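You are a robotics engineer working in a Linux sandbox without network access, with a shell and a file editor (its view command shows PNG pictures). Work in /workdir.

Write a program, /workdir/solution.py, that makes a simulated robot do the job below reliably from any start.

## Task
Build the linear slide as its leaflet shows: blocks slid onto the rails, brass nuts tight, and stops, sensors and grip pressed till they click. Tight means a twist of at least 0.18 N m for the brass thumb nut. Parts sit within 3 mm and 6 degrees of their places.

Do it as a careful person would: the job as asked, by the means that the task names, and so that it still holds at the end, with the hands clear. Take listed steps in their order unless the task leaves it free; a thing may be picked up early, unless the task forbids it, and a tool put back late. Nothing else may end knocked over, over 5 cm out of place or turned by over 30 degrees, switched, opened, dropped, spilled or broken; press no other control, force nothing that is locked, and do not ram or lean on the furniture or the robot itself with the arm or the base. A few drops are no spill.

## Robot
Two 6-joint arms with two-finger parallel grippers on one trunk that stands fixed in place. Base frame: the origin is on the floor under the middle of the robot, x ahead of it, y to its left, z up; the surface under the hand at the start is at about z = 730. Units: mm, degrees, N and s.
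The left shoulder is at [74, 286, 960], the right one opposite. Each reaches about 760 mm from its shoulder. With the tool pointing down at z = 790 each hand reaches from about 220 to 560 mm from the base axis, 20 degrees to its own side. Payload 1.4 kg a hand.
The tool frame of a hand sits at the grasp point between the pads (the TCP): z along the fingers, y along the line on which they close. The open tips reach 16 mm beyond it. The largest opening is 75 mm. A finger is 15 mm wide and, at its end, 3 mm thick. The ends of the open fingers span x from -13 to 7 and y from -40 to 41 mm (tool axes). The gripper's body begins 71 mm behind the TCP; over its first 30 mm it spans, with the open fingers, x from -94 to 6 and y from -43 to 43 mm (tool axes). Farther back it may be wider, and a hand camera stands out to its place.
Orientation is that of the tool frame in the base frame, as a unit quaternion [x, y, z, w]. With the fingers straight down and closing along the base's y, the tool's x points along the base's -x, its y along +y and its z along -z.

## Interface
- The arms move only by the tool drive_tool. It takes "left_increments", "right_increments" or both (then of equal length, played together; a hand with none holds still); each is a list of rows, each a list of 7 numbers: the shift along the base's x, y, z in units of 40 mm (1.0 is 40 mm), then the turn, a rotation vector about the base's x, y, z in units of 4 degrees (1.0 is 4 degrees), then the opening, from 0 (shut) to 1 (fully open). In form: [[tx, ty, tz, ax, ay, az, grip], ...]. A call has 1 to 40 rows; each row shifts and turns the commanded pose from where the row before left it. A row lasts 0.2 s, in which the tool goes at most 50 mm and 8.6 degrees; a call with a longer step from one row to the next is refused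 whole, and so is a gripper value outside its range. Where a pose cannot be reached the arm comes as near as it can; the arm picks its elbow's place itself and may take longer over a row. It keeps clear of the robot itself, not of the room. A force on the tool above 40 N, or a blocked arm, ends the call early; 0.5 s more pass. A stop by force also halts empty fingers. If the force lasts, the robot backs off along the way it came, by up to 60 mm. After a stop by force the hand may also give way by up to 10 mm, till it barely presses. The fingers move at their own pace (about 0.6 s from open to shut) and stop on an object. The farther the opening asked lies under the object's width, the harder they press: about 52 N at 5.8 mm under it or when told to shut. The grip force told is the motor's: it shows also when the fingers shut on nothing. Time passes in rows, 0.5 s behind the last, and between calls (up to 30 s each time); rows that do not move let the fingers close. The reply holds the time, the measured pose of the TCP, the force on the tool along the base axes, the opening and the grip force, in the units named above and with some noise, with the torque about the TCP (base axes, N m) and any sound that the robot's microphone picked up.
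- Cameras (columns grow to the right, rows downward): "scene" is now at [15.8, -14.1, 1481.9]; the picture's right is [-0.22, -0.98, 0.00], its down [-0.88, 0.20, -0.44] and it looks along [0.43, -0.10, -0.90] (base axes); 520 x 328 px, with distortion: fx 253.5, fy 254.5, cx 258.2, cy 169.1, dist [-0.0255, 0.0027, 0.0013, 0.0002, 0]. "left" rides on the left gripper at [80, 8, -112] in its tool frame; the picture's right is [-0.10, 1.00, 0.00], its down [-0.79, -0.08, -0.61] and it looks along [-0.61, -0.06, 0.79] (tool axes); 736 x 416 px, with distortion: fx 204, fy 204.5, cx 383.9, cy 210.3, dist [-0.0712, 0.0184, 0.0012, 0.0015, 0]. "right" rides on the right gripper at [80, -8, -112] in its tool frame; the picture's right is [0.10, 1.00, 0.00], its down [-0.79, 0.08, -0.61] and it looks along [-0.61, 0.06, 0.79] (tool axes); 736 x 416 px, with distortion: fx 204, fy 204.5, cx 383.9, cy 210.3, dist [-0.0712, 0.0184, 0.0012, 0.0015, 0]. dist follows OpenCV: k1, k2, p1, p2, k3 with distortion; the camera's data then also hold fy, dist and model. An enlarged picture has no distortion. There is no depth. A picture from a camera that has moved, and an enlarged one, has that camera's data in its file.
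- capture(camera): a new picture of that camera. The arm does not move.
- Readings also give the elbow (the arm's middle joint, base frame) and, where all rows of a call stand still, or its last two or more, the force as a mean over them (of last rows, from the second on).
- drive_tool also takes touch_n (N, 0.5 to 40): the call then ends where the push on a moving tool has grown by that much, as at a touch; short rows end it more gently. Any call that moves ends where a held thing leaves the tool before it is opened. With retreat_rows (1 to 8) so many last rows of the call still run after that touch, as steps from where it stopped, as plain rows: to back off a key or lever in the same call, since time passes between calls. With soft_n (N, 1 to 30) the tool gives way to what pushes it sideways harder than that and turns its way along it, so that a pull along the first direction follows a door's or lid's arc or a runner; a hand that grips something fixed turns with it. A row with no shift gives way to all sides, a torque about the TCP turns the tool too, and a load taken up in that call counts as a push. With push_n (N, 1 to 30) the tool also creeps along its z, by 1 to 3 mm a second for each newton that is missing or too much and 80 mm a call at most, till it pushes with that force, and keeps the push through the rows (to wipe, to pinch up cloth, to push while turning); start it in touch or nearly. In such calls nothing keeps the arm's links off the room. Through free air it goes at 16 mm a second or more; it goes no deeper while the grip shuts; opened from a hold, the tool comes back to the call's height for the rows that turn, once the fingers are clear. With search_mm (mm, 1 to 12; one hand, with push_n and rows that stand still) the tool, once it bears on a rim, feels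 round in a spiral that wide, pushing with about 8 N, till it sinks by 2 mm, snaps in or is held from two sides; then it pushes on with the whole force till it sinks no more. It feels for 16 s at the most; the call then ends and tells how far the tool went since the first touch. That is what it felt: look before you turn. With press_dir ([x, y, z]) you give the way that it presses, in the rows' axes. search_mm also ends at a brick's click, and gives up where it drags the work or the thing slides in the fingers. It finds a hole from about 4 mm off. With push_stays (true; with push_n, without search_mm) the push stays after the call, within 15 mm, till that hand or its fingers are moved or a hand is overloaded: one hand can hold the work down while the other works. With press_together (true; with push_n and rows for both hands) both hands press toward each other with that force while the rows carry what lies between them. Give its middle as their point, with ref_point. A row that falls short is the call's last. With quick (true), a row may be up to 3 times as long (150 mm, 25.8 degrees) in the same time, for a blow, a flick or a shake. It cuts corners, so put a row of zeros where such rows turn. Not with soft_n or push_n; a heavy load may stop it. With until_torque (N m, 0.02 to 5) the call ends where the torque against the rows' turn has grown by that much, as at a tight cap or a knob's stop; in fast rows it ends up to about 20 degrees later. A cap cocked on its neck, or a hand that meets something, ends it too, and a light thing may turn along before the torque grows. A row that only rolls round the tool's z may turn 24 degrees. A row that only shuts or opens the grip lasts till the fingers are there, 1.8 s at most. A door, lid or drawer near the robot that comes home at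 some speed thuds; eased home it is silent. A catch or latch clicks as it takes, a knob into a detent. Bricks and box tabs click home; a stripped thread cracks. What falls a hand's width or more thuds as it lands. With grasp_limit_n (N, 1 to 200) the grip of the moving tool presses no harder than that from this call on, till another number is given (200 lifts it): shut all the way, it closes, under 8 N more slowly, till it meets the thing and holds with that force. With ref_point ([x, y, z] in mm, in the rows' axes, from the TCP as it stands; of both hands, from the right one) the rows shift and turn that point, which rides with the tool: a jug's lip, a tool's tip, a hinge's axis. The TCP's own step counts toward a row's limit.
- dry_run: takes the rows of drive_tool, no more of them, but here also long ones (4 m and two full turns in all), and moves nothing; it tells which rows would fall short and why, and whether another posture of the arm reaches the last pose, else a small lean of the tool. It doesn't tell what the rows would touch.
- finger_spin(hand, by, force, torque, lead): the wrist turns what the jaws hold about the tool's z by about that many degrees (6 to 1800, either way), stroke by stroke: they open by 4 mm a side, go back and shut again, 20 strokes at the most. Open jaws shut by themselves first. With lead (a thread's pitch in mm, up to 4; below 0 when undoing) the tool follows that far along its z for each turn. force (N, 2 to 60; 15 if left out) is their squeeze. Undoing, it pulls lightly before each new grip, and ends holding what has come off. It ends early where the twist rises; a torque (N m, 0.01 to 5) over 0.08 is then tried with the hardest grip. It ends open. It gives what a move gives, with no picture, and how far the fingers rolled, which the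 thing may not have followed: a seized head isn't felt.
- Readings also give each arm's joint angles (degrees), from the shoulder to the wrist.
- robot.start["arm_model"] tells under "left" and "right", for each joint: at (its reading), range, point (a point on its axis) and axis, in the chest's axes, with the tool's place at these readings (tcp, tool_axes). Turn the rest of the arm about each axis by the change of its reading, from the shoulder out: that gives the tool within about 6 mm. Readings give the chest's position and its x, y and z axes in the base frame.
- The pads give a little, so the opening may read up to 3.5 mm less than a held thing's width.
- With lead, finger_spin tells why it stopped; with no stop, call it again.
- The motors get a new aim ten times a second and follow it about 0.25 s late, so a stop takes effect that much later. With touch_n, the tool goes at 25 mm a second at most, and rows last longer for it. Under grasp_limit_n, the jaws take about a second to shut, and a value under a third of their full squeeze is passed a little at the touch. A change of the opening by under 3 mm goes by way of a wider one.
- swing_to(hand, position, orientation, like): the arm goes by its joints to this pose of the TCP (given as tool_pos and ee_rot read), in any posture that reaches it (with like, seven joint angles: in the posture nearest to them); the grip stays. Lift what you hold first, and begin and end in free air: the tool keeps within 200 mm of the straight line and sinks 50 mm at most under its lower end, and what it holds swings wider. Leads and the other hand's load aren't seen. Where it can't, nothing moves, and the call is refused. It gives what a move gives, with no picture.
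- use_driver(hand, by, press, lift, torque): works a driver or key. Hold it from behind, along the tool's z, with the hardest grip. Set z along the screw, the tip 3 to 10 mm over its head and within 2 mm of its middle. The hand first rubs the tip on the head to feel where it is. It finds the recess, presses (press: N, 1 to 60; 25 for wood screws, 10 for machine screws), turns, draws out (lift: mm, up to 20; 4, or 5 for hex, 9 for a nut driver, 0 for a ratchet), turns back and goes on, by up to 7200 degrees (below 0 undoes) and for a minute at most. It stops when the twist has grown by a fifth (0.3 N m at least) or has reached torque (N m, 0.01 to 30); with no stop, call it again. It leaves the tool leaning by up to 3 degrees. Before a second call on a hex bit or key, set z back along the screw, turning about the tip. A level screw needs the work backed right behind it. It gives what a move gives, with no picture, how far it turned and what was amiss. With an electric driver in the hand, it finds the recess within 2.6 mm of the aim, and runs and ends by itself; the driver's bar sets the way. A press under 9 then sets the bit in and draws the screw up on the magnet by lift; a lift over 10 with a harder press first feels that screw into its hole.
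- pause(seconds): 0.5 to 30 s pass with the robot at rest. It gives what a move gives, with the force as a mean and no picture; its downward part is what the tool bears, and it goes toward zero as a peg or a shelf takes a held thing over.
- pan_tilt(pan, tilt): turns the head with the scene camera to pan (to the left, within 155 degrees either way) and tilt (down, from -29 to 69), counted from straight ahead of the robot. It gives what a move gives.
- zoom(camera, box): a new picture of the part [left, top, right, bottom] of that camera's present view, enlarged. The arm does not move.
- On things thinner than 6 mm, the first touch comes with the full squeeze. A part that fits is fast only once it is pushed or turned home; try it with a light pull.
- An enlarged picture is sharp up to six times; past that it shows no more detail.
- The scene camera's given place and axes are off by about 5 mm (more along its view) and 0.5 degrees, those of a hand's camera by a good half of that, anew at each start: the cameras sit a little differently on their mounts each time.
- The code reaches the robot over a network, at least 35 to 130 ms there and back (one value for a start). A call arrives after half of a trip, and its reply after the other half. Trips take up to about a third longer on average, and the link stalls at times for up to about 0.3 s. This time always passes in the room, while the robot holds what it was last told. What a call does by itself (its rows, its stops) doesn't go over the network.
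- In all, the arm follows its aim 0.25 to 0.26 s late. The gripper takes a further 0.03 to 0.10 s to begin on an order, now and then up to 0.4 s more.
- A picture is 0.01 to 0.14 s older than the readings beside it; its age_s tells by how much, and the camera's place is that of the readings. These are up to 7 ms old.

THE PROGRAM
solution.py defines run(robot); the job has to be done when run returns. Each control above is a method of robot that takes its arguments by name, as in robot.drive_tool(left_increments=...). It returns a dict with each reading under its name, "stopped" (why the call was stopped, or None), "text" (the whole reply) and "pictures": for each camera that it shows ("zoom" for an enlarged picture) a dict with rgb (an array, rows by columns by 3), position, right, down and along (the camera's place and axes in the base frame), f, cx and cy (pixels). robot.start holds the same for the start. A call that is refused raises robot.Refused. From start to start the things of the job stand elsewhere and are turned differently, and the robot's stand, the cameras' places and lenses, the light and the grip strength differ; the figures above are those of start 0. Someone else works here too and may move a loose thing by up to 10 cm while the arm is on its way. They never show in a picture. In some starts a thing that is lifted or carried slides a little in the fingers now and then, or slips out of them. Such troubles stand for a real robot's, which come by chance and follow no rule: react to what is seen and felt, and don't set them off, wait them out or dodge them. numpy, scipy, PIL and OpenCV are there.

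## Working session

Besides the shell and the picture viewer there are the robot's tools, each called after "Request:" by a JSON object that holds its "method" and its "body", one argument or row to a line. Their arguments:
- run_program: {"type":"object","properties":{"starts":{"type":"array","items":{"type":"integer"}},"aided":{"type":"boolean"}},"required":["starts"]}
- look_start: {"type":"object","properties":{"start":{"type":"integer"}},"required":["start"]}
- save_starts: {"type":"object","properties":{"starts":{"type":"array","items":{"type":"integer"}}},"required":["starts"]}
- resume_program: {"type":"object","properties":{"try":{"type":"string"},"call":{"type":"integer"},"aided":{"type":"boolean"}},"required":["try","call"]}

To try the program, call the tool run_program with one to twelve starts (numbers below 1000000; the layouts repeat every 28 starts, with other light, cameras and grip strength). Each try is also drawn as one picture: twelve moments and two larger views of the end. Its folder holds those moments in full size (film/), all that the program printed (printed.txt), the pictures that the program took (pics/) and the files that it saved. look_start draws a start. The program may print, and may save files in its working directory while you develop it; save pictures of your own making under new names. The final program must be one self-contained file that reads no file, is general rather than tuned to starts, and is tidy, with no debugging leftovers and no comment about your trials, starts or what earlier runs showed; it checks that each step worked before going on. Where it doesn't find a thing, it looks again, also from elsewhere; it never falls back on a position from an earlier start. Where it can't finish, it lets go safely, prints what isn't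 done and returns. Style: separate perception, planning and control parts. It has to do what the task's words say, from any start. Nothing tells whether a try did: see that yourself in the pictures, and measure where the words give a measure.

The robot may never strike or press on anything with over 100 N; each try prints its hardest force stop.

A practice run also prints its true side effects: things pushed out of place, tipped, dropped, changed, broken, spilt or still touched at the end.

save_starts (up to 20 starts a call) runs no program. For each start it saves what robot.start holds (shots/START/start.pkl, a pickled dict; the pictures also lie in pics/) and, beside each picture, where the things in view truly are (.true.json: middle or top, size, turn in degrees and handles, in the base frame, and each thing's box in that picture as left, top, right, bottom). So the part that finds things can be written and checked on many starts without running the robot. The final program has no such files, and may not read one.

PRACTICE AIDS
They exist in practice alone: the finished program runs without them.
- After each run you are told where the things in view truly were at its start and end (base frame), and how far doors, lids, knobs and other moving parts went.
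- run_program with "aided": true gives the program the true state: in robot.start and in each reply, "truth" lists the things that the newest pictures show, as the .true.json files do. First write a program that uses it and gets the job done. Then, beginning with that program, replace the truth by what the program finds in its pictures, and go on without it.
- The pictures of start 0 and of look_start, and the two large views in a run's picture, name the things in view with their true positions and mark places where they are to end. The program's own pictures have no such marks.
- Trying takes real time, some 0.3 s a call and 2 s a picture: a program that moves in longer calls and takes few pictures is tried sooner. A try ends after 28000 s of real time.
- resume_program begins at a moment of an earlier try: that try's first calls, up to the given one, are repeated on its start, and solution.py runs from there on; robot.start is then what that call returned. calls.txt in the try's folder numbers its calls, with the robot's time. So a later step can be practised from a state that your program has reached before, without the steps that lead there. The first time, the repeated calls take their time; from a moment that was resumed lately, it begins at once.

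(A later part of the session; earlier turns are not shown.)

```bash
cd /workdir && cat src/p4_find.py
```

```text
# ---------------------------------------------------------------------------------------------------
# Perception: finding things
# ---------------------------------------------------------------------------------------------------

MAT_RGB = np.array([92.0, 108.0, 95.0])
ROBOT = Kind("robot", 1, "", 1, Shape().bulk(rectangle(330, 890, 792), rectangle(330, 890, 858)),
             [box(300, 876, 798, 853)] + [drum(49, 840, 1000, 60, a * 300) for a in SIGNS])


class Thing(Body):
    """A thing in the room. A part is fitted once it sits in its place in the slide."""

    def __init__(self, kind, at, score=1.0):
        super().__init__(kind.shape, at)
        self.kind, self.score, self.fitted = kind, score, False

    @property
    def middle(self):
        return apply(self.pose, self.kind.middle)

    @property
    def top(self):
        return apply(self.pose, self.shape.corners)[:, 2].max()

    @property
    def shoulder(self):
        """The height of the top of its main body."""
        return self.middle[2] + self.kind.volumes[0][5]

    def covers(self, point):
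        """Whether a point lies over or under the thing."""
        return self.distance(np.r_[point[:2], self.middle[2]]) < 0

    def gaps(self, tools, balls):
        """For each pose of a tool the least distance of its balls from the thing."""
        return (self.distance(apply_all(tools, balls[:, :3])) - balls[:, 3]).min(1)

    def distance(self, points):
        """Signed distance of points from the thing."""
        local = apply(inv(self.pose), points)
        nearest = np.inf
        for volume in self.kind.volumes:
            beyond = np.abs(local - volume[:3]) - volume[3:6]
            x, y, z = beyond[..., 0], beyond[..., 1], beyond[..., 2]
            flat = np.hypot(np.maximum(x, 0), np.maximum(y, 0)) + np.minimum(np.maximum(x, y), 0) - volume[6]
            nearest = np.minimum(nearest, np.hypot(np.maximum(flat, 0), np.maximum(z, 0))
                                 + np.minimum(np.maximum(flat, z), 0))
        return nearest


TRUNK = Thing(ROBOT, np.eye(4))


class World:
    """What is known of the room. It is stale once there is a sign that things have moved."""

    def __init__(self):
        self.bed = self.holder = self.leaflet = self.outline = None
        self.parts, self.misses = [], []
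        self.stale = False

    def things(self, *without):
        return [t for t in (self.bed, self.holder, self.leaflet, *self.parts) if t is not None and t not in without]

    def loose(self, kind=None):
        return [part for part in self.parts if not part.fitted and kind in (None, part.kind)]

    def fitted(self, kind=None):
        return [part for part in self.parts if part.fitted and kind in (None, part.kind)]

    def carriage(self):
        return [part for part in self.fitted() if part.kind in (BLOCK, TABLE, NUT, GRIP)]

    def along(self, part):
        """A part's place along the bed."""
        return apply(inv(self.bed.pose), part.middle)[0]

    def with_rider(self, part):
        """A block with its nut, or the table with its grip."""
        riders = self.fitted(NUT if part.kind is BLOCK else GRIP)
        return [part] + [rider for rider in riders if norm((rider.middle - part.middle)[:2]) < 10]

    def run_along(self, block, x, y=None):
        """Notes where on its rail a block stands."""
        y = apply(inv(self.bed.pose), block.middle)[1] if y is None else y
        spot = apply(self.bed.pose, (x, math.copysign(np.clip(abs(y), RAIL_Y - 0.6, RAIL_Y + 0.6), y), 0))
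        for part in self.with_rider(block):
            part.pose = shifted(part.pose, (spot - part.middle) * (1, 1, 0))

    def missing(self, kind):
        return kind.count - sum(thing.kind is kind for thing in self.things())

    def touched(self, part, margin):
        """Whether a part comes within a margin of another thing."""
        return any(thing.gaps(part.pose[None], part.kind.balls)[0] < margin for thing in self.things(part))

    def doubts(self, part):
        """How often a close look has lately failed to make out a part at this one's place."""
        return sum(norm(place - part.middle) < 25 for place in self.misses)

    def on_mat(self, point):
        """How far a point lies within the mat's outline."""
        return cv2.pointPolygonTest(self.outline, (float(point[0]), float(point[1])), True)

    def ground(self, point):
        """The height of the firm, flat surface at a place."""
        level = MAT_Z
        for thing in (self.bed, self.holder, *self.fitted(TABLE)):
            if thing is not None and thing.covers(point):
                level = max(level, thing.shoulder)
        return level


def locate_part(view, part, others, about, cov):
    """As locate. A long part fits fairly well anywhere along itself, so other places along it are tried too."""
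    best = locate(view, [part], others, about, cov)
    holes_show = abs(unit(view.pose[:3, 3] - part.middle) @ part.pose[:3, 2]) > 0.3
    for x in (36, -36, 12, -12, 24, -24, 48, -48, 60, -60) if part.kind in (RAIL, BAR) and holes_show else ():
        if 0.4 < best.support < 0.92:
            shift = pose(part.pose[:3, 0] * x)
            fit = locate(view, [part.moved(shift)], others, about, cov)
            fit.motion = fit.motion @ shift
            best = fit if fit.good(best.support + 0.04) else best
    return best


def settled(part, world):
    """The resting pose into which a part that was let go will have tipped."""
    up, rests = part.pose[2, :3], []
    for rest in part.kind.rests:
        spins = [math.atan2(up[1], up[0]) - math.atan2(rest[2, 1], rest[2, 0])] if not part.kind.folds else (0, math.pi)
        rests += [rot_z(spin) @ rest[2, :3] for spin in spins]
    below = part.pose[:3, :3] @ max(rests, key=lambda rest: rest @ up)
    at = turned(part.pose, unit(np.cross(below, UP)) * math.acos(min(below[2], 1)), part.middle)
    return raised(at, world.ground(part.middle) - apply(at, part.shape.corners)[:, 2].min())


def stitch(wide, tiles, box_, zoom):
    """One large view of a box of a wide view, from enlarged tiles of it."""
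    size = (int((box_[2] - box_[0]) * zoom), int((box_[3] - box_[1]) * zoom))
    focal, centre = wide.focal[0] * zoom, (wide.centre - box_[:2]) * zoom
    grid = np.stack(np.meshgrid(np.arange(size[0]), np.arange(size[1])), -1).astype(np.float32)
    rays = np.dstack([(grid - centre) / focal, np.ones(size[::-1])]) * 1000
    coarse = cv2.remap(wide.rgb, wide.pixels(rays).astype(np.float32), None, cv2.INTER_LINEAR).astype(np.float32)
    total, weight = coarse * 1e-3, np.full(size[::-1], 1e-3, np.float32)
    to_rays = np.linalg.inv([[focal, 0, centre[0]], [0, focal, centre[1]], [0, 0, 1]])
    for tile in tiles:
        lens = np.array([[tile.focal[0], 0, tile.centre[0]], [0, tile.focal[1], tile.centre[1]], [0, 0, 1]])
        warp = lens @ tile.told[:3, :3].T @ wide.told[:3, :3] @ to_rays
        ramps = [np.minimum(np.arange(n), np.arange(n)[::-1]).clip(1, 20) - 1.0 for n in (tile.height, tile.width)]
        image, share = (cv2.warpPerspective(a.astype(np.float32), warp, size, flags=mode | cv2.WARP_INVERSE_MAP)
                        for a, mode in ((tile.rgb, cv2.INTER_CUBIC), (np.outer(*ramps), cv2.INTER_LINEAR)))
        if np.any(share > 0):
            total += image * share[..., None] * np.median(coarse[share > 0] / np.maximum(image[share > 0], 1))
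            weight += share
    right, down, along, position = wide.told[:3].T
    return View({"rgb": np.clip(total / weight[..., None], 0, 255), "f": focal, "cx": centre[0], "cy": centre[1],
                 "right": right, "down": down, "along": along, "position": position})


def colour_masks(view):
    """Classes of colour, judged against the green mat so that light and colour cast do not matter."""
    image = cv2.GaussianBlur(view.rgb.astype(np.float32), (0, 0), 0.8) + 2
    r, g, b = np.moveaxis(image, 2, 0)
    greenish = (np.abs(g / np.sqrt(r * b) - 1.18) < 0.085) & (r < 1.42 * b) & (b < 1.42 * r) & (g > 55) & (g < 195)
    if greenish.mean() > 0.02:
        r, g, b = np.moveaxis(image * (MAT_RGB / np.median(image[greenish], 0)).astype(np.float32), 2, 0)
    level = (r + g + b) / MAT_RGB.sum()
    neutral = (g < 1.05 * b) & (b < 1.45 * r) & (r < 1.15 * g)
    return {"red": (r > 1.55 * g) & (r > 1.55 * b) & (g < 1.45 * b),
            "yellow": (g > 1.45 * b) & (r > 0.95 * g) & (r < 1.55 * g) & (g - b > 1.2 * (r - g)),
            "wood": (r > 1.17 * g) & (r < 1.6 * g) & (g > 1.2 * b) & (g - b < 1.6 * (r - g)),
            "blue": (b > 1.6 * r) & (b > 1.3 * g),
            "green": (g > 1.45 * r) & (g > 1.35 * b),
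            "steel": (level > 0.7) & (g < 1.1 * r) & (g < 1.08 * b) & (r < 1.12 * b) & (b < 1.3 * r),
            "light": (r > 1.25 * MAT_RGB[0]) & (g < 1.11 * r) & (r < 1.12 * b),
            "white": r > 1.75 * MAT_RGB[0],
            "dark": (level < 0.72) & (g < 1.06 * b) & (b < 1.45 * r) & (r < 1.3 * g) | (level < 0.4),
            "dim": neutral & (level < 1.0) | (level < 0.6),
            "grey": neutral & (level < 1.45) | (level < 0.6),
            "mat": (g > 1.08 * r) & (g > 1.06 * b) & (g < 1.45 * r) & (level > 0.5)}


def blobs(mask, least):
    """The pixels of each patch of a mask with at least so many of them, the largest first."""
    _, labels, stats, _ = cv2.connectedComponentsWithStats(mask.astype(np.uint8), connectivity=4)
    for i in np.argsort(-stats[1:, 4]) + 1:
        x, y, w, h, area = stats[i]
        if area >= least:
            yield np.argwhere(labels[y:y + h, x:x + w] == i)[:, ::-1] + (x, y)


def fill(image, pixels, value):
    hull = cv2.convexHull(np.round(np.clip(pixels, -3000, 5000) * 16).astype(np.int32))
    cv2.fillConvexPoly(image, hull, value, shift=4)


def silhouette(view, body):
    image = np.zeros((view.height, view.width), np.uint8)
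    for corners, _ in body.shape.patches:
        fill(image, view.project(apply(body.pose, corners)), 1)
    return cv2.dilate(image, np.ones((5, 5))) > 0


def coarse_spots(view):
    """The points of the mat's plane, or points far off, at every sixth pixel."""
    grid = np.stack(np.meshgrid(np.arange(0, view.width, 6), np.arange(0, view.height, 6)), -1) + 2.5
    rays, eye = unit(view.rays(grid)), view.pose[:3, 3]
    return (eye + rays * (MAT_Z - eye[2]) / np.minimum(rays[:, 2:], -0.03)).reshape(*grid.shape[:2], 3)


def hidden_by(view, bodies):
    """Where bodies, which may reach behind the camera, hide the mat."""
    spots = coarse_spots(view)
    hidden = np.zeros(spots.shape[:2], np.uint8)
    for body in bodies:
        back = inv(body.pose)
        hidden |= body.shape.hides(apply(back, view.pose[:3, 3]), apply(back, spots.reshape(-1, 3)),
                                   body.blur).reshape(hidden.shape)
    return cv2.resize(hidden * 255, None, fx=6, fy=6)[:view.height, :view.width] > 0


def mat_outline(view):
    """The mat's outline on the floor plan, from the large green patches of a view."""
    mask = cv2.morphologyEx(colour_masks(view)["mat"].astype(np.uint8), cv2.MORPH_OPEN, np.ones((5, 5)))
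    found = list(blobs(mask, 0.08 * max(mask.sum(), 2000)))
    if not found:
        return None
    spots = view.on_level(np.vstack(found)[::7], MAT_Z)[:, :2]
    under_robot = spots[spots[:, 0] < 215] - (70, 0)
    return cv2.convexHull(np.vstack([spots, under_robot]).astype(np.float32))


def over_mat(view, world, margin):
    """Where a view looks at the mat, at least a margin inside of its outline."""
    spots = coarse_spots(view)
    inside = np.array([[world.on_mat(spot) for spot in row] for row in spots], np.float32)
    return cv2.resize(inside, None, fx=6, fy=6)[:view.height, :view.width] > margin


def find_leaflet(view, world):
    """The leaflet's board, by the line on which the largest white patch over the mat stands."""
    over, masks = over_mat(view, world, 5), colour_masks(view)
    pale = (view.rgb[..., 2] > 1.3 * np.median(view.rgb[masks["mat"]][:, 2])) & ~masks["mat"]
    for pixels in blobs(pale & over, 0.04 * over.sum()):
        spots = view.on_level(pixels[::3], MAT_Z)[:, :2]
        spots = spots[np.argsort(spots[:, 0])]
        foot = spots[np.unique(np.round(spots[:, 1] / 4), return_index=True)[1]]
        lines = [(a, unit(b - a)) for a, b in zip(foot, foot[25:])]
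        near = [np.abs((foot - a) @ (d[1], -d[0])) < 3 for a, d in lines]
        if near and max(n.sum() for n in near) > 45:
            foot = foot[max(near, key=np.sum)]
            along, width = foot[0] - foot[-1], norm(foot[0] - foot[-1]) + 12
            shape = Shape().bulk(rectangle(width, 10, 0, y=2), rectangle(width, 10, 290, y=95))
            kind = Kind("leaflet", 1, "", 1, shape, [box(width, 200, 0, 90, y=100), box(width, 180, 90, 290, y=110)])
            return Thing(kind, flat_pose(*(foot[0] + foot[-1]) / 2, MAT_Z, math.atan2(along[1], along[0])))
    return None


def placed(view, world, kind, rest, yaw, pixel):
    """The resting pose whose middle shows at a pixel."""
    height, level = apply(rest, kind.middle)[2], MAT_Z
    if kind in PART_KINDS:
        for rise in (47.0, BED_TOP):
            spot = view.on_level([pixel], MAT_Z + rise + height)[0]
            if abs(world.ground(spot) - MAT_Z - rise) < 6:
                level = world.ground(spot)
                break
    if kind is STOP and rest[2, 2] > 0.9 and world.holder is not None:
        hanging = MAT_Z + HOLDER_TOP - PIN_LENGTH
        if world.holder.distance(view.on_level([pixel], hanging + height)[0] - 15 * UP) < 11:
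            level = hanging
    spot = view.on_level([pixel], level + height)[0]
    return flat_pose(spot[0], spot[1], level, yaw) @ rest


def rolled_over(view, world, rail, others):
    """The pose of a rail that, seen from close by, clearly lies on another face than was thought; else None."""
    def fitted(at):
        fit = locate(view, [Thing(RAIL, at)], others, rail.middle, slack((4, 4, 5), (2, 2, 4)))
        return fit.count * (fit.support - 0.7), fit, fit.motion @ at

    least, own, _ = fitted(rail.pose)
    if own.support > 0.97:
        return None
    level = -math.atan2(rail.pose[2, 1], rail.pose[2, 2])
    evidence, fit, at = max((fitted(turned(rail.pose, rail.pose[:3, 0] * (level + roll * DEG), rail.middle))
                             for roll in (0, 74, -74, 90, -90, 180)), key=lambda rival: rival[0])
    if evidence < least + 10 or not fit.good(0.86, 100) or norm(twist_between(rail.pose, at)[3:]) < 22 * DEG:
        return None
    if abs(at[2, 0]) > 0.05:
        return at
    return placed(view, world, RAIL, RAIL.resting(at[:3, :3]), 0, view.project(apply(at, RAIL.middle)))


class Finder:
    """Explains the coloured patches of a view by things that rest on the mat or on the bed."""

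    def __init__(self, view, world, known, screens=()):
        self.view, self.world, self.masks = view, world, colour_masks(view)
        over = over_mat(view, world, 0)
        self.masks["light"] &= over | self.masks["white"]
        self.masks["steel"] &= over
        self.others = [TRUNK, *screens]
        self.unknown = hidden_by(view, self.others)
        for mask in self.masks.values():
            mask &= ~self.unknown
        for thing in known:
            if thing is world.leaflet:
                self._blank_out(thing)
            elif thing.in_view(view):
                self._account_for(thing)

    def _blank_out(self, leaflet):
        """Ignores the leaflet's paper, and its coloured pictures but for the strip before which a part may stand."""
        paper, pictures = (hidden_by(self.view, [Body(leaflet.shape, raised(leaflet.pose, rise))]) for rise in (0, 40))
        for colour, mask in self.masks.items():
            mask &= ~(pictures if colour in ("red", "yellow", "blue", "green", "dark") else paper)
        self.unknown |= paper

    def _account_for(self, thing):
        covered = silhouette(self.view, thing)
        for colour in thing.kind.colours + GRIP.colours:
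            self.masks[colour] &= ~covered
        if thing.kind is BED and covered.any():
            covered &= self.view.rgb[..., 1] < 1.5 * np.median(self.view.rgb[covered][:, 1])
        for colour in RAIL.colours:
            self.masks[colour] &= ~covered
        if thing.kind.size < 100:
            self.unknown |= covered
        self.others.append(thing)

    def find(self, wanted):
        """The best things of each kind, up to the numbers wanted. Clear cases are settled before doubtful ones."""
        found = []
        for least, colour in itertools.product((0.84, 0.66), dict.fromkeys(c for k in wanted for c in k.colours)):
            kinds = [kind for kind in wanted if colour in kind.colours]
            if any(sum(thing.kind is kind for thing in found) < wanted[kind] for kind in kinds):
                found += self._sweep(colour, kinds, least)
        found.sort(key=lambda thing: -thing.score)
        return [thing for kind, count in wanted.items() for thing in [t for t in found if t.kind is kind][:count]]

    def other_way_up(self, part):
        """The pose of a part that, seen from close by, clearly lies otherwise than was thought; else None."""
        view, world, kind = self.view, self.world, part.kind

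        def match(at, reach):
            return max((self._match(colour, kind, at, reach) for colour in kind.colours), key=lambda m: m[0])

        def fitted(at, cov):
            """The support of a pose after fitting, the weight of the evidence for it, and that pose."""
            fit = locate(view, [Thing(kind, at)], self.others, apply(at, kind.middle), cov)
            support, at = fit.support * fit.good(0, max(edges / 2, 25)), fit.motion @ at
            agreement = max(match(at, 0)[0], 0) if support > 0.7 else 0
            support > 0.86 and note("  rival", "%.2f %d %.2f" % (support, fit.count, agreement), brief(Thing(kind, at)), level=2)  # dev
            return support, fit.count * (support - 0.7 - 0.04 * (tilt_of(at) > 0.3)) * agreement ** 2, at

        def best_of(poses, cov):
            shifts = [match(placed(view, world, kind, at, 0, pixel), 0.3)[2] for at in poses]
            fits = [fitted(placed(view, world, kind, at, 0, pixel + shift), cov) for at, shift in zip(poses, shifts)]
            rivals = [fit[1:] for fit in fits if fit[0] > max(own + 0.06, 0.86)]
            return max([(max(evidence, 2), None), *rivals], key=lambda rival: rival[0])[1]

        pixel, resting = view.project(part.middle), slack((2.5, 2.5, 1), (0.5, 0.5, 9))
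        edges = edge_samples(view, [part], self.others)[2].sum()
        own, evidence, _ = fitted(part.pose, resting)
        note("  own %.2f %d" % (own, edges), level=1)  # dev
        if own > 0.89:
            return None
        poses = [pose(R=rot_z(yaw)) @ rest for rest in kind.rests for yaw in kind.yaws(rest, 30)]
        found = best_of(poses, resting)
        may_lean = (own < 0.7 and world.doubts(part)) or (max(own, part.score) < 0.85 and world.touched(part, 8))
        if found is None and may_lean:
            tips = [rot(axis * 22 * DEG) for axis in circle(1, 0, count=5)]
            return best_of([kind.resting(tip @ at[:3, :3]) for at in poses for tip in tips], slack((2.5, 2.5, 2), 8))
        return found

    def _sweep(self, colour, kinds, least):
        """The things with at least this score that explain the patches of one colour."""
        world = self.world
        for pixels in itertools.islice(blobs(self.masks[colour], 20), 25):
            for _ in range(4):
                pixels = pixels[self.masks[colour][pixels[:, 1], pixels[:, 0]]]
                thing = self._explain(colour, pixels, kinds) if len(pixels) >= 20 else None
                if thing is None or thing.score < least or world.on_mat(thing.middle) < -30:
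                    break
                if world.leaflet is not None and world.leaflet.distance(thing.middle) < 4:
                    break
                self._account_for(thing)
                if world.doubts(thing) < 4:
                    yield thing

    def _explain(self, colour, pixels, kinds):
        view = self.view
        pixel = pixels[np.argmin(np.sum((pixels - pixels.mean(0)) ** 2, 1))]
        spot = view.on_level([pixel], MAT_Z + 20)[0]
        if self.world.on_mat(spot) < -45:
            return None
        area = len(pixels) / view.scale_at(spot) ** 2
        things = []
        for kind in kinds:
            if not 1.2 * kind.size < area < 3 * kind.size ** 2:
                continue
            for rest in kind.rests:
                guesses = []
                for yaw in self._yaws(kind, rest, pixels):
                    at = placed(view, self.world, kind, rest, yaw, pixel)
                    score, _, shift = self._match(colour, kind, at, 0.55)
                    guesses.append((score, placed(view, self.world, kind, rest, yaw, pixel + shift)))
                guesses.sort(key=lambda guess: -guess[0])
                things += [Thing(kind, at, score) for score, at in guesses[:2] if score > 0.3]
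        floor = max([thing.score for thing in things], default=0) - 0.25
        things = [self._refined(colour, thing) for thing in things if thing.score > floor]
        return max(things, key=lambda thing: thing.score, default=None)

    def _yaws(self, kind, rest, pixels):
        if kind.size < 100:
            return kind.yaws(rest, 20)
        spots = self.view.on_level(cv2.convexHull(pixels.astype(np.int32)), MAT_Z + 12)[:, :2]
        return cv2.minAreaRect(spots.astype(np.float32))[2] * DEG + kind.yaws(rest, 90)

    def _match(self, colour, kind, at, reach):
        """Agreement of a kind's colour pattern with the view, its share in sight, and its best shift in pixels."""
        view, middle = self.view, apply(at, kind.middle)
        size = kind.size * view.scale_at(middle)
        shrink = min(1.5, (50 if kind.size < 100 else 130) / size)
        half, pad = int(0.75 * size * shrink) + 5, int(reach * size * shrink)
        centre, to_camera = view.project(middle), inv(view.pose) @ at
        patches = [(apply(to_camera, corners), tint) for corners, tint in kind.shape.patches]
        paint = np.zeros((2 * half + 1,) * 2, np.uint8)
        for local, tint in sorted(patches, key=lambda patch: (patch[1] != 0, -norm(patch[0].mean(0)))):
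            fill(paint, (view.pixels(local) - centre) * shrink + half, tint + 2)
        sure = cv2.erode((paint == 3).astype(np.float32), np.ones((3, 3)))
        ring = cv2.dilate((paint > 0).astype(np.float32), np.ones((7, 7))) * (paint == 0)
        other = cv2.erode((paint == 1).astype(np.float32), np.ones((2, 2)))
        pattern = (sure / (sure.sum() + 1) - 0.6 * ring / (ring.sum() + 1) - 0.4 * other / (other.sum() + 25))
        window = np.array([[shrink, 0, half + pad - centre[0] * shrink], [0, shrink, half + pad - centre[1] * shrink]])
        x, y = np.clip(centre - (half + pad) / shrink - 2, 0, (view.width - 2, view.height - 2)).astype(int)
        crop = np.s_[y:y + int(2 * (half + pad) / shrink) + 6, x:x + int(2 * (half + pad) / shrink) + 6]
        window[:, 2] += (x * shrink, y * shrink)
        signs = np.where(self.masks[colour][crop], 1, self.unknown[crop] - 1.0).astype(np.float32)
        signs = cv2.warpAffine(signs, window, (2 * (half + pad) + 1,) * 2)
        _, score, _, (x, y) = cv2.minMaxLoc(cv2.matchTemplate(signs, pattern, cv2.TM_CCORR))
        known = signs[y:y + len(paint), x:x + len(paint)] != 0
        weight = max(np.abs(pattern)[known].sum(), 0.6 * np.abs(pattern).sum())
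        return score / weight, sure[known].sum() / (sure.sum() + 1), np.array([x - pad, y - pad]) / shrink

    def _refined(self, colour, guess):
        kind, upright = guess.kind, tilt_of(guess.pose) < 0.1
        cov = slack((1.5 + kind.size / 60,) * 2 + (0,), (0, 0, 9 if kind.size < 100 else 2))
        fit = locate_part(self.view, guess, self.others, guess.middle, cov)
        if kind in (RAIL, BAR, TABLE) and fit.support < 0.93 and self.world.touched(guess, 8):
            # It may lie across the things that it is close to.
            depth = np.r_[unit(guess.middle - self.view.pose[:3, 3]) * 15, 0, 0, 0]
            cov = cov + slack(0, (6, 6, 0)) + np.outer(depth, depth)
            screens = [other for other in self.others if other not in self.world.things()]
            propped = locate_part(self.view, guess, screens, guess.middle, cov)
            lowest = apply(propped.motion @ guess.pose, kind.shape.corners)[:, 2].min() - MAT_Z
            fit = propped if propped.support > fit.support + 0.06 and -4 < lowest < 60 else fit
        at = fit.motion @ guess.pose
        agreement, share, _ = self._match(colour, kind, at, 0)
        doubt = 0 if upright else {STOP: 0.0, GRIP: 0.2}.get(kind, 0.06)
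        return Thing(kind, at, (agreement + fit.support) / 2 - doubt - max(0.65 - share, 0))


def bar_reads_forward(view, at):
    """Above 0 if the scale bar's figures, its darkest marks, lie on the side of its -y."""
    across = np.arange(-5.5, 5.6, 0.5)
    grid = np.stack(np.meshgrid(np.arange(-52, 52, 0.5), across, [14.0]), -1)[:, :, 0]
    face = cv2.remap(view.rgb, view.project(apply(at, grid)).astype(np.float32), None, cv2.INTER_LINEAR).mean(2)
    darkness = np.percentile(face, 90, axis=1) - np.percentile(face, 15, axis=1)
    return -float(darkness @ np.sign(across) / (darkness.sum() + 1e-6))


def read_layout(view, world):
    """Finds the bed and the leaflet, and corrects the view's pose so that the bed lies flat."""
    world.leaflet = find_leaflet(view, world)
    beds = Finder(view, world, world.things()).find({BED: 1})
    if not beds:
        return False
    ways = [Thing(BED, beds[0].pose @ pose(R=rot_z(yaw))) for yaw in (0, math.pi)]
    fits = [locate(view, [bed], [], bed.middle, slack((4, 3, 7), (0.5, 0.5, 1))) for bed in ways]
    bed, fit = max(zip(ways, fits), key=lambda pair: pair[1].support)
    seen = fit.motion @ bed.pose
    world.bed = Thing(BED, flat_pose(seen[0, 3], seen[1, 3], MAT_Z, yaw_of(seen)))
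    view.pose = world.bed.pose @ inv(seen) @ view.pose
    world.leaflet = find_leaflet(view, world)
    return True
```

```bash
cd /workdir && cat src/p6_eyes.py
```

```text
# ---------------------------------------------------------------------------------------------------
# Perception: looking, listening and keeping the world up to date
# ---------------------------------------------------------------------------------------------------

def zoom_box(lens, centre, zoom):
    half = np.array([lens.width, lens.height]) / zoom / 2
    centre = np.clip(centre, half, (lens.width, lens.height) - half)
    return [int(v) for v in (*(centre - half), *(centre + half))]


class Ears:
    """Counts the catches that have clicked home and have not popped open again."""

    def __init__(self):
        self.clicks = self.before = 0

    def listen(self, reply):
        sounds = reply["text"].partition("heard:")[2].partition("\n")[0]
        self.clicks += sounds.count("snap") + sounds.count("click") - sounds.count("pop")
        sounds and note("HEARD", sounds)  # dev

    def await_click(self):
        self.before = self.clicks

    @property
    def clicked(self):
        return self.clicks > self.before


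class Eyes:
    def __init__(self, robot, world, ears):
        self.robot, self.world, self.ears = robot, world, ears

    def _picture(self, camera, box_=None):
        reply = self.robot.capture(camera=camera) if box_ is None else self.robot.zoom(camera=camera, box=box_)
        self.ears.listen(reply)
        return View(reply["pictures"][camera if box_ is None else "zoom"])

    def overview(self, pan=0.0, tilt=58.0, zoom=3.8):
        """A sharp view of the whole mat from the head, or None if there is no mat in sight."""
        world = self.world
        self.robot.pan_tilt(pan=pan, tilt=tilt)
        wide = self._picture("scene")
        if world.bed is None:
            world.outline = mat_outline(wide)
        if world.outline is None:
            return None
        pixels = wide.project(np.c_[world.outline[:, 0], np.full(len(world.outline), MAT_Z)])
        size = np.array([wide.width, wide.height])
        low, high = np.maximum(pixels.min(0) - (14, 0), 0), np.minimum(pixels.max(0) + (14, 4), size)
        half = size / zoom / 2
        centres = [np.linspace(a + h, b - h, max(math.ceil((b - a - 5) / (2 * h - 5)), 1))
                   for a, b, h in zip(low, high, half)]
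        tiles = [self._picture("scene", zoom_box(wide, centre, zoom)) for centre in itertools.product(*centres)]
        return stitch(wide, tiles, np.r_[low, high], zoom)

    def survey(self, pan=0.0, tilt=58.0):
        """Finds the loose parts anew from the head. Those that the robot hides are taken to be where they were."""
        world, view = self.world, self.overview(pan, tilt)
        if view is None or (world.bed is None and not read_layout(view, world)):
            return
        fixed = [world.bed, *world.fitted()]
        fit = locate(view, fixed[:1], fixed[1:], world.bed.middle, slack(6, (0.4, 0.4, 1)))
        if fit.good():
            view.pose = inv(fit.motion) @ view.pose
        hidden = [part for part in world.loose() if part.middle[0] < 235]
        world.parts, world.stale = world.fitted(), False
        world.holder = next(iter(Finder(view, world, world.things(world.holder)).find({HOLDER: 1})), world.holder)
        world.parts += Finder(view, world, world.things()).find({kind: world.missing(kind) for kind in PART_KINDS})
        for part in hidden:
            if world.missing(part.kind) and all(norm(p.middle - part.middle) > 20 for p in world.loose(part.kind)):
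                world.parts.append(part)
        self._read_bar(view)
        dump("survey", view, world)  # dev

    def _read_bar(self, view):
        for bar in self.world.loose(BAR):
            if view.inside(view.project(bar.middle)) and bar_reads_forward(view, bar.pose) < 0:
                bar.pose = bar.pose @ pose(R=rot_z(math.pi))

    def look(self, arm, at=None, span=None):
        """A view from a hand: the whole picture, or one that is span mm high at a point."""
        box_ = None
        if at is not None:
            lens = arm.lens
            lens.pose = arm.pose @ arm.mount
            box_ = zoom_box(lens, lens.project(at), np.clip(lens.height / (span * lens.scale_at(at)), 1.3, 5))
        view = self._picture(arm.hand, box_)
        view.pose = arm.pose @ arm.mount
        return view

    def _around(self, arm, things):
        return [Body(gripper_shape(round(arm.width)), arm.pose, 1.5), TRUNK, *self.world.things(*things)]

    def find_fingers(self, arm):
        """Learns where the camera sits on the hand from how it sees the open fingers."""
        view = self.look(arm, apply(arm.pose, (0, 0, 0)), 75)
        fingers = Body(gripper_shape(round(arm.width, 1)), arm.pose)
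        fit = locate(view, [fingers], [], arm.pose[:3, 3], slack((2.5, 2.5, 5), 0.2, view.pose))
        note("fingers", arm.hand, fit.support, fit.count, arm.pose[:3, :3].T @ fit.twist[:3])  # dev
        if fit.good(0.7):
            arm.mount = inv(arm.pose) @ inv(fit.motion) @ view.pose
        return fit.good(0.85)

    def observe(self, arm, view, things, own=FIXED, doubt=FIXED, least=0.6):
        """Fits things to a hand's view. The misfit is shared out between the arm, their own slack and a doubt."""
        about = np.mean([thing.middle for thing in things], 0)
        rates = arm.calibration.rates(arm.q, about)
        depth = np.r_[about - view.pose[:3, 3], 0, 0, 0] * 0.15 / max(thing.kind.size for thing in things)
        expected = rates @ arm.calibration.cov @ rates.T + own + doubt + np.outer(depth, depth)
        fit = locate(view, things, self._around(arm, things), about, expected)
        note("  see", things[0].kind.name, len(things), "%.2f %d" % (fit.support, fit.count), fit.twist[:3], fit.twist[3:] / DEG, "chi %.0f" % (fit.twist @ np.linalg.solve(expected, fit.twist)))  # dev
        dump("see", view, [Thing(t.kind, fit.motion @ t.pose) for t in things], self._around(arm, things)[1:], arm.pose, arm.width)  # dev
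        if not fit.good(least) or fit.twist @ np.linalg.solve(expected, fit.twist) > 80:
            return False
        arm.calibration.learn(rates, expected, -fit.twist, fit.cov)
        arm.carry_along()
        view.pose = arm.pose @ arm.mount
        if own is not FIXED:
            twist = own @ np.linalg.solve(expected, fit.twist)
            for thing in things:
                thing.pose = motion_about(about, twist) @ thing.pose
        return True

    def screened(self, arm, part):
        """Whether the trunk hides much of a part from a hand's camera."""
        return TRUNK.shape.hides((arm.pose @ arm.mount)[:3, 3], apply(part.pose, part.shape.corners), 3).mean() > 0.3

    def _rethink(self, arm, view, part):
        """Tries the other ways in which a part can lie; tells whether one of them fits the view better."""
        world, around = self.world, self._around(arm, [part])
        seen = None
        if part.kind is RAIL:
            seen = rolled_over(view, world, part, around)
        elif len(part.kind.rests) > 1:
            seen = Finder(view, world, world.things(part), around[:1]).other_way_up(part)
        if seen is not None:
            part.pose = seen
        return seen is not None

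    def spot(self, arm, part):
        """Takes a close look at a loose part; False if it is not where it was thought to be."""
        view = self.look(arm, part.middle, 70 + part.kind.size / 2)
        if self._rethink(arm, view, part):
            raise Trouble(f"the {part.kind.name} lies otherwise than it seemed")
        flat, leaning = slack((3, 3, 0.15), (0.1, 0.1, 4 * bool(part.kind.folds))), slack((3, 3, 1.5), (3, 3, 8))
        tries = [(flat, 0.7), (leaning, 0.66)]
        off = twist_between(settled(part, self.world), part.pose)
        if norm(off[3:]) > 1.5 * DEG or off[2] > 3 or abs(part.pose[2, 2]) < 0.99:
            del tries[0]
        if part.kind.size > 100 and self.world.touched(part, 8):
            tries = [(own, 0.85) for own, _ in tries] + [(slack(5, 8), 0.66)]
        if any(self.observe(arm, view, [part], own, least=least) for own, least in tries):
            return True
        self.world.misses.append(part.middle)
        return False

    def see_slide(self, arm, view):
        """Takes bearings from the bed and what is fixed on it, and then sees where the carriage stands."""
        world = self.world
        carriage = world.carriage()
        fixed = [world.bed] + [part for part in world.fitted() if part not in carriage]
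        seen = self.observe(arm, view, fixed, doubt=slack(0.1, 0.03), least=0.55)
        for table in world.fitted(TABLE):
            near, far = (slack((play, 0.3, 0.02), (0.01, 0.01, 1), world.bed.pose) for play in (3, 12))
            seen |= (self.observe(arm, view, world.with_rider(table), near, least=0.7)
                     or self.observe(arm, view, carriage, far, least=0.6))
            for block in world.fitted(BLOCK):
                stud = np.sign(apply(inv(table.pose), block.middle)) * (BLOCK_X, RAIL_Y, 0)
                world.run_along(block, apply(inv(world.bed.pose) @ table.pose, stud)[0])
        return seen

    def see_runners(self, arm, view):
        """As see_slide, and also sees where each block stands whose stud is bare."""
        world, seen = self.world, self.see_slide(arm, view)
        bed, play = world.bed.pose, 0.8 if world.fitted(TABLE) else 3
        for block in world.fitted(BLOCK):
            bare = seen and len(world.with_rider(block)) == 1
            at = self.measure(arm, view, block, slack((play, 0.3, 0.05), 0.1, bed), 4) if bare else None
            if at is not None:
                world.run_along(block, *apply(inv(bed), at[:3, 3])[:2])
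        return seen

    def height_of(self, arm, part):
        """How far a part stands above the place on the slide where it should be; None if it is not there."""
        for span in (90 + part.kind.size * 0.6, 260):
            view = self.look(arm, part.middle, span)
            self.see_slide(arm, view)
            play = 1.5 if part.kind in (TABLE, GRIP) else 0.4
            seen = self.measure(arm, view, part, slack((play, play, 2), (1, 1, play * bool(part.kind.folds))))
            if seen is not None:
                note(" seated", part.kind.name, twist_between(part.pose, seen)[:3] @ rot_z(heading_of(arm.pose)), tilt_of(seen) / DEG)  # dev
                part.pose = shifted(part.pose, twist_between(part.pose, seen)[:3] * (play > 1, play > 1, 0))
                return seen[2, 3] - part.pose[2, 3]
        return None

    def turn_left(self, arm, nut):
        """How far a nut has still to be turned, from the gap under it."""
        view = self.look(arm, nut.middle, 110)
        self.see_slide(arm, view)
        seen = self.measure(arm, view, nut, slack((0.7, 0.4, 1.5), (0.3, 0.3, 0), self.world.bed.pose))
        if seen is None:
            raise Lost(nut, "is not on its stud")
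        gap = seen[2, 3] - self.world.ground(nut.middle)
        nut.pose = pose(seen[:3, 3] + max(-gap, 0) * UP, nut.pose[:3, :3])
        note(" gap %.2f" % gap)  # dev
        return gap / PITCH * 2 * math.pi

    def nuts_off(self, arm):
        """How far along the bed each nut, and so each block, stands from its place; a row for each rail."""
        world = self.world
        table, nuts = world.fitted(TABLE)[0], world.fitted(NUT)
        view = self.look(arm, table.middle, 190)
        self.see_slide(arm, view)
        for nut in nuts:
            seen = self.measure(arm, view, nut, slack((0.8, 0.4, 0.2), (0.1, 0.1, 0), world.bed.pose))
            nut.pose = nut.pose if seen is None else shifted(nut.pose, (seen - nut.pose)[:3, 3] * (1, 1, 0))
        places = apply(inv(world.bed.pose), [nut.middle for nut in nuts])
        offs = np.sort(places[np.argsort(places[:, 1]), 0].reshape(2, 2)) - (-BLOCK_X, BLOCK_X)
        note(" square", offs.ravel(), world.along(table), wrap(yaw_of(inv(world.bed.pose) @ table.pose), math.pi) / DEG)  # dev
        return offs

    def see_holder(self, arm, view):
        holder, cov = self.world.holder, slack((3, 3, 0.15), (0.1, 0.1, 1))
        if not (self.observe(arm, view, [holder], cov) or self.observe(arm, self.look(arm), [holder], cov)):
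            self.world.stale = True
            raise Trouble("the holder is not where it was seen")
        view.pose = arm.pose @ arm.mount
        return True

    def measure(self, arm, view, part, cov, likely=math.inf):
        """The pose of a part in a view whose own pose is known, or None. An unlikely shift needs more edges."""
        fit = locate(view, [part], self._around(arm, [part]), part.middle, cov)
        note("  measure", part.kind.name, "%.2f %d" % (fit.support, fit.count), fit.twist[:3], fit.twist[3:] / DEG)  # dev
        dump("measure", view, [Thing(part.kind, fit.motion @ part.pose)], self._around(arm, [part])[1:], arm.pose, arm.width)  # dev
        return fit.motion @ part.pose if fit.good(0.6, 15 if norm(fit.twist[:3]) < likely else 50) else None

    def orient(self, arm):
        """The first look from a hand, whose pose may be some degrees off."""
        view, world = self.look(arm), self.world
        things = world.things(world.leaflet)
        about = world.bed.middle
        rates = arm.calibration.rates(arm.q, about)
        expected = rates @ arm.calibration.cov @ rates.T
        fits = []
        for roll in (0, -3, 3, -6, 6):
            first = motion_about(view.pose[:3, 3], np.r_[0, 0, 0, view.pose[:3, 2] * roll * DEG])
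            fit = locate(view, [thing.moved(first) for thing in things], self._around(arm, things), about, expected)
            fits.append((fit.support, twist_between(pose(about), fit.motion @ first @ pose(about))))
            if fit.support > 0.75:
                break
        support, twist = max(fits, key=lambda pair: pair[0])
        note("orient", arm.hand, [round(f[0], 2) for f in fits], twist[:3], twist[3:] / DEG)  # dev
        if support < 0.5:
            return False
        arm.calibration.learn(rates, expected, -twist, expected * 0.03)
        view.pose = arm.pose @ arm.mount
        return self.observe(arm, view, things, doubt=slack(2, 0.3), least=0.5)

    def see_held(self, arm, view, loose=1.0):
        """Measures how the held part sits in the fingers."""
        part = arm.held
        about = apply(arm.pose, PINCH)
        cov = slack(np.array([1.5, 0.5, 1.5]) * loose, np.array([0.7, 3, 1.0]) * loose, arm.pose)
        spin = np.r_[0, 0, 0, part.pose[:3, 2]]
        if part.kind.folds == 0:
            cov = cov - 0.99 * np.outer(cov @ spin, cov @ spin) / (spin @ cov @ spin)
        elif part.kind is TABLE or arm.width < 8:
            cov = cov + np.outer(spin, spin) * (3 * DEG) ** 2
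        fit = locate_part(view, part, self._around(arm, [part]), about, cov)
        note("  held", part.kind.name, "%.2f %d" % (fit.support, fit.count), fit.twist[:3] @ arm.pose[:3, :3], fit.twist[3:] @ arm.pose[:3, :3] / DEG)  # dev
        dump("held", view, [Thing(part.kind, fit.motion @ part.pose)], self._around(arm, [part])[1:], arm.pose, arm.width)  # dev
        if fit.good(0.62, 15):
            part.pose = fit.motion @ part.pose
            arm.in_hand = inv(arm.pose) @ part.pose
            return True
        return loose < 3 and self.see_held(arm, view, 3.5)

    def search(self, arm, view):
        """Looks in a hand's view for parts that are missing."""
        world = self.world
        finder = Finder(view, world, world.things(), self._around(arm, [])[:1])
        found = finder.find({kind: world.missing(kind) for kind in PART_KINDS})
        world.parts += found
        for part in found:
            if part.kind is BAR:
                self._read_bar(view)
            elif part.score < 0.85:
                self._rethink(arm, view, part)
        note("search", arm.hand, [brief(t) for t in found])  # dev
```

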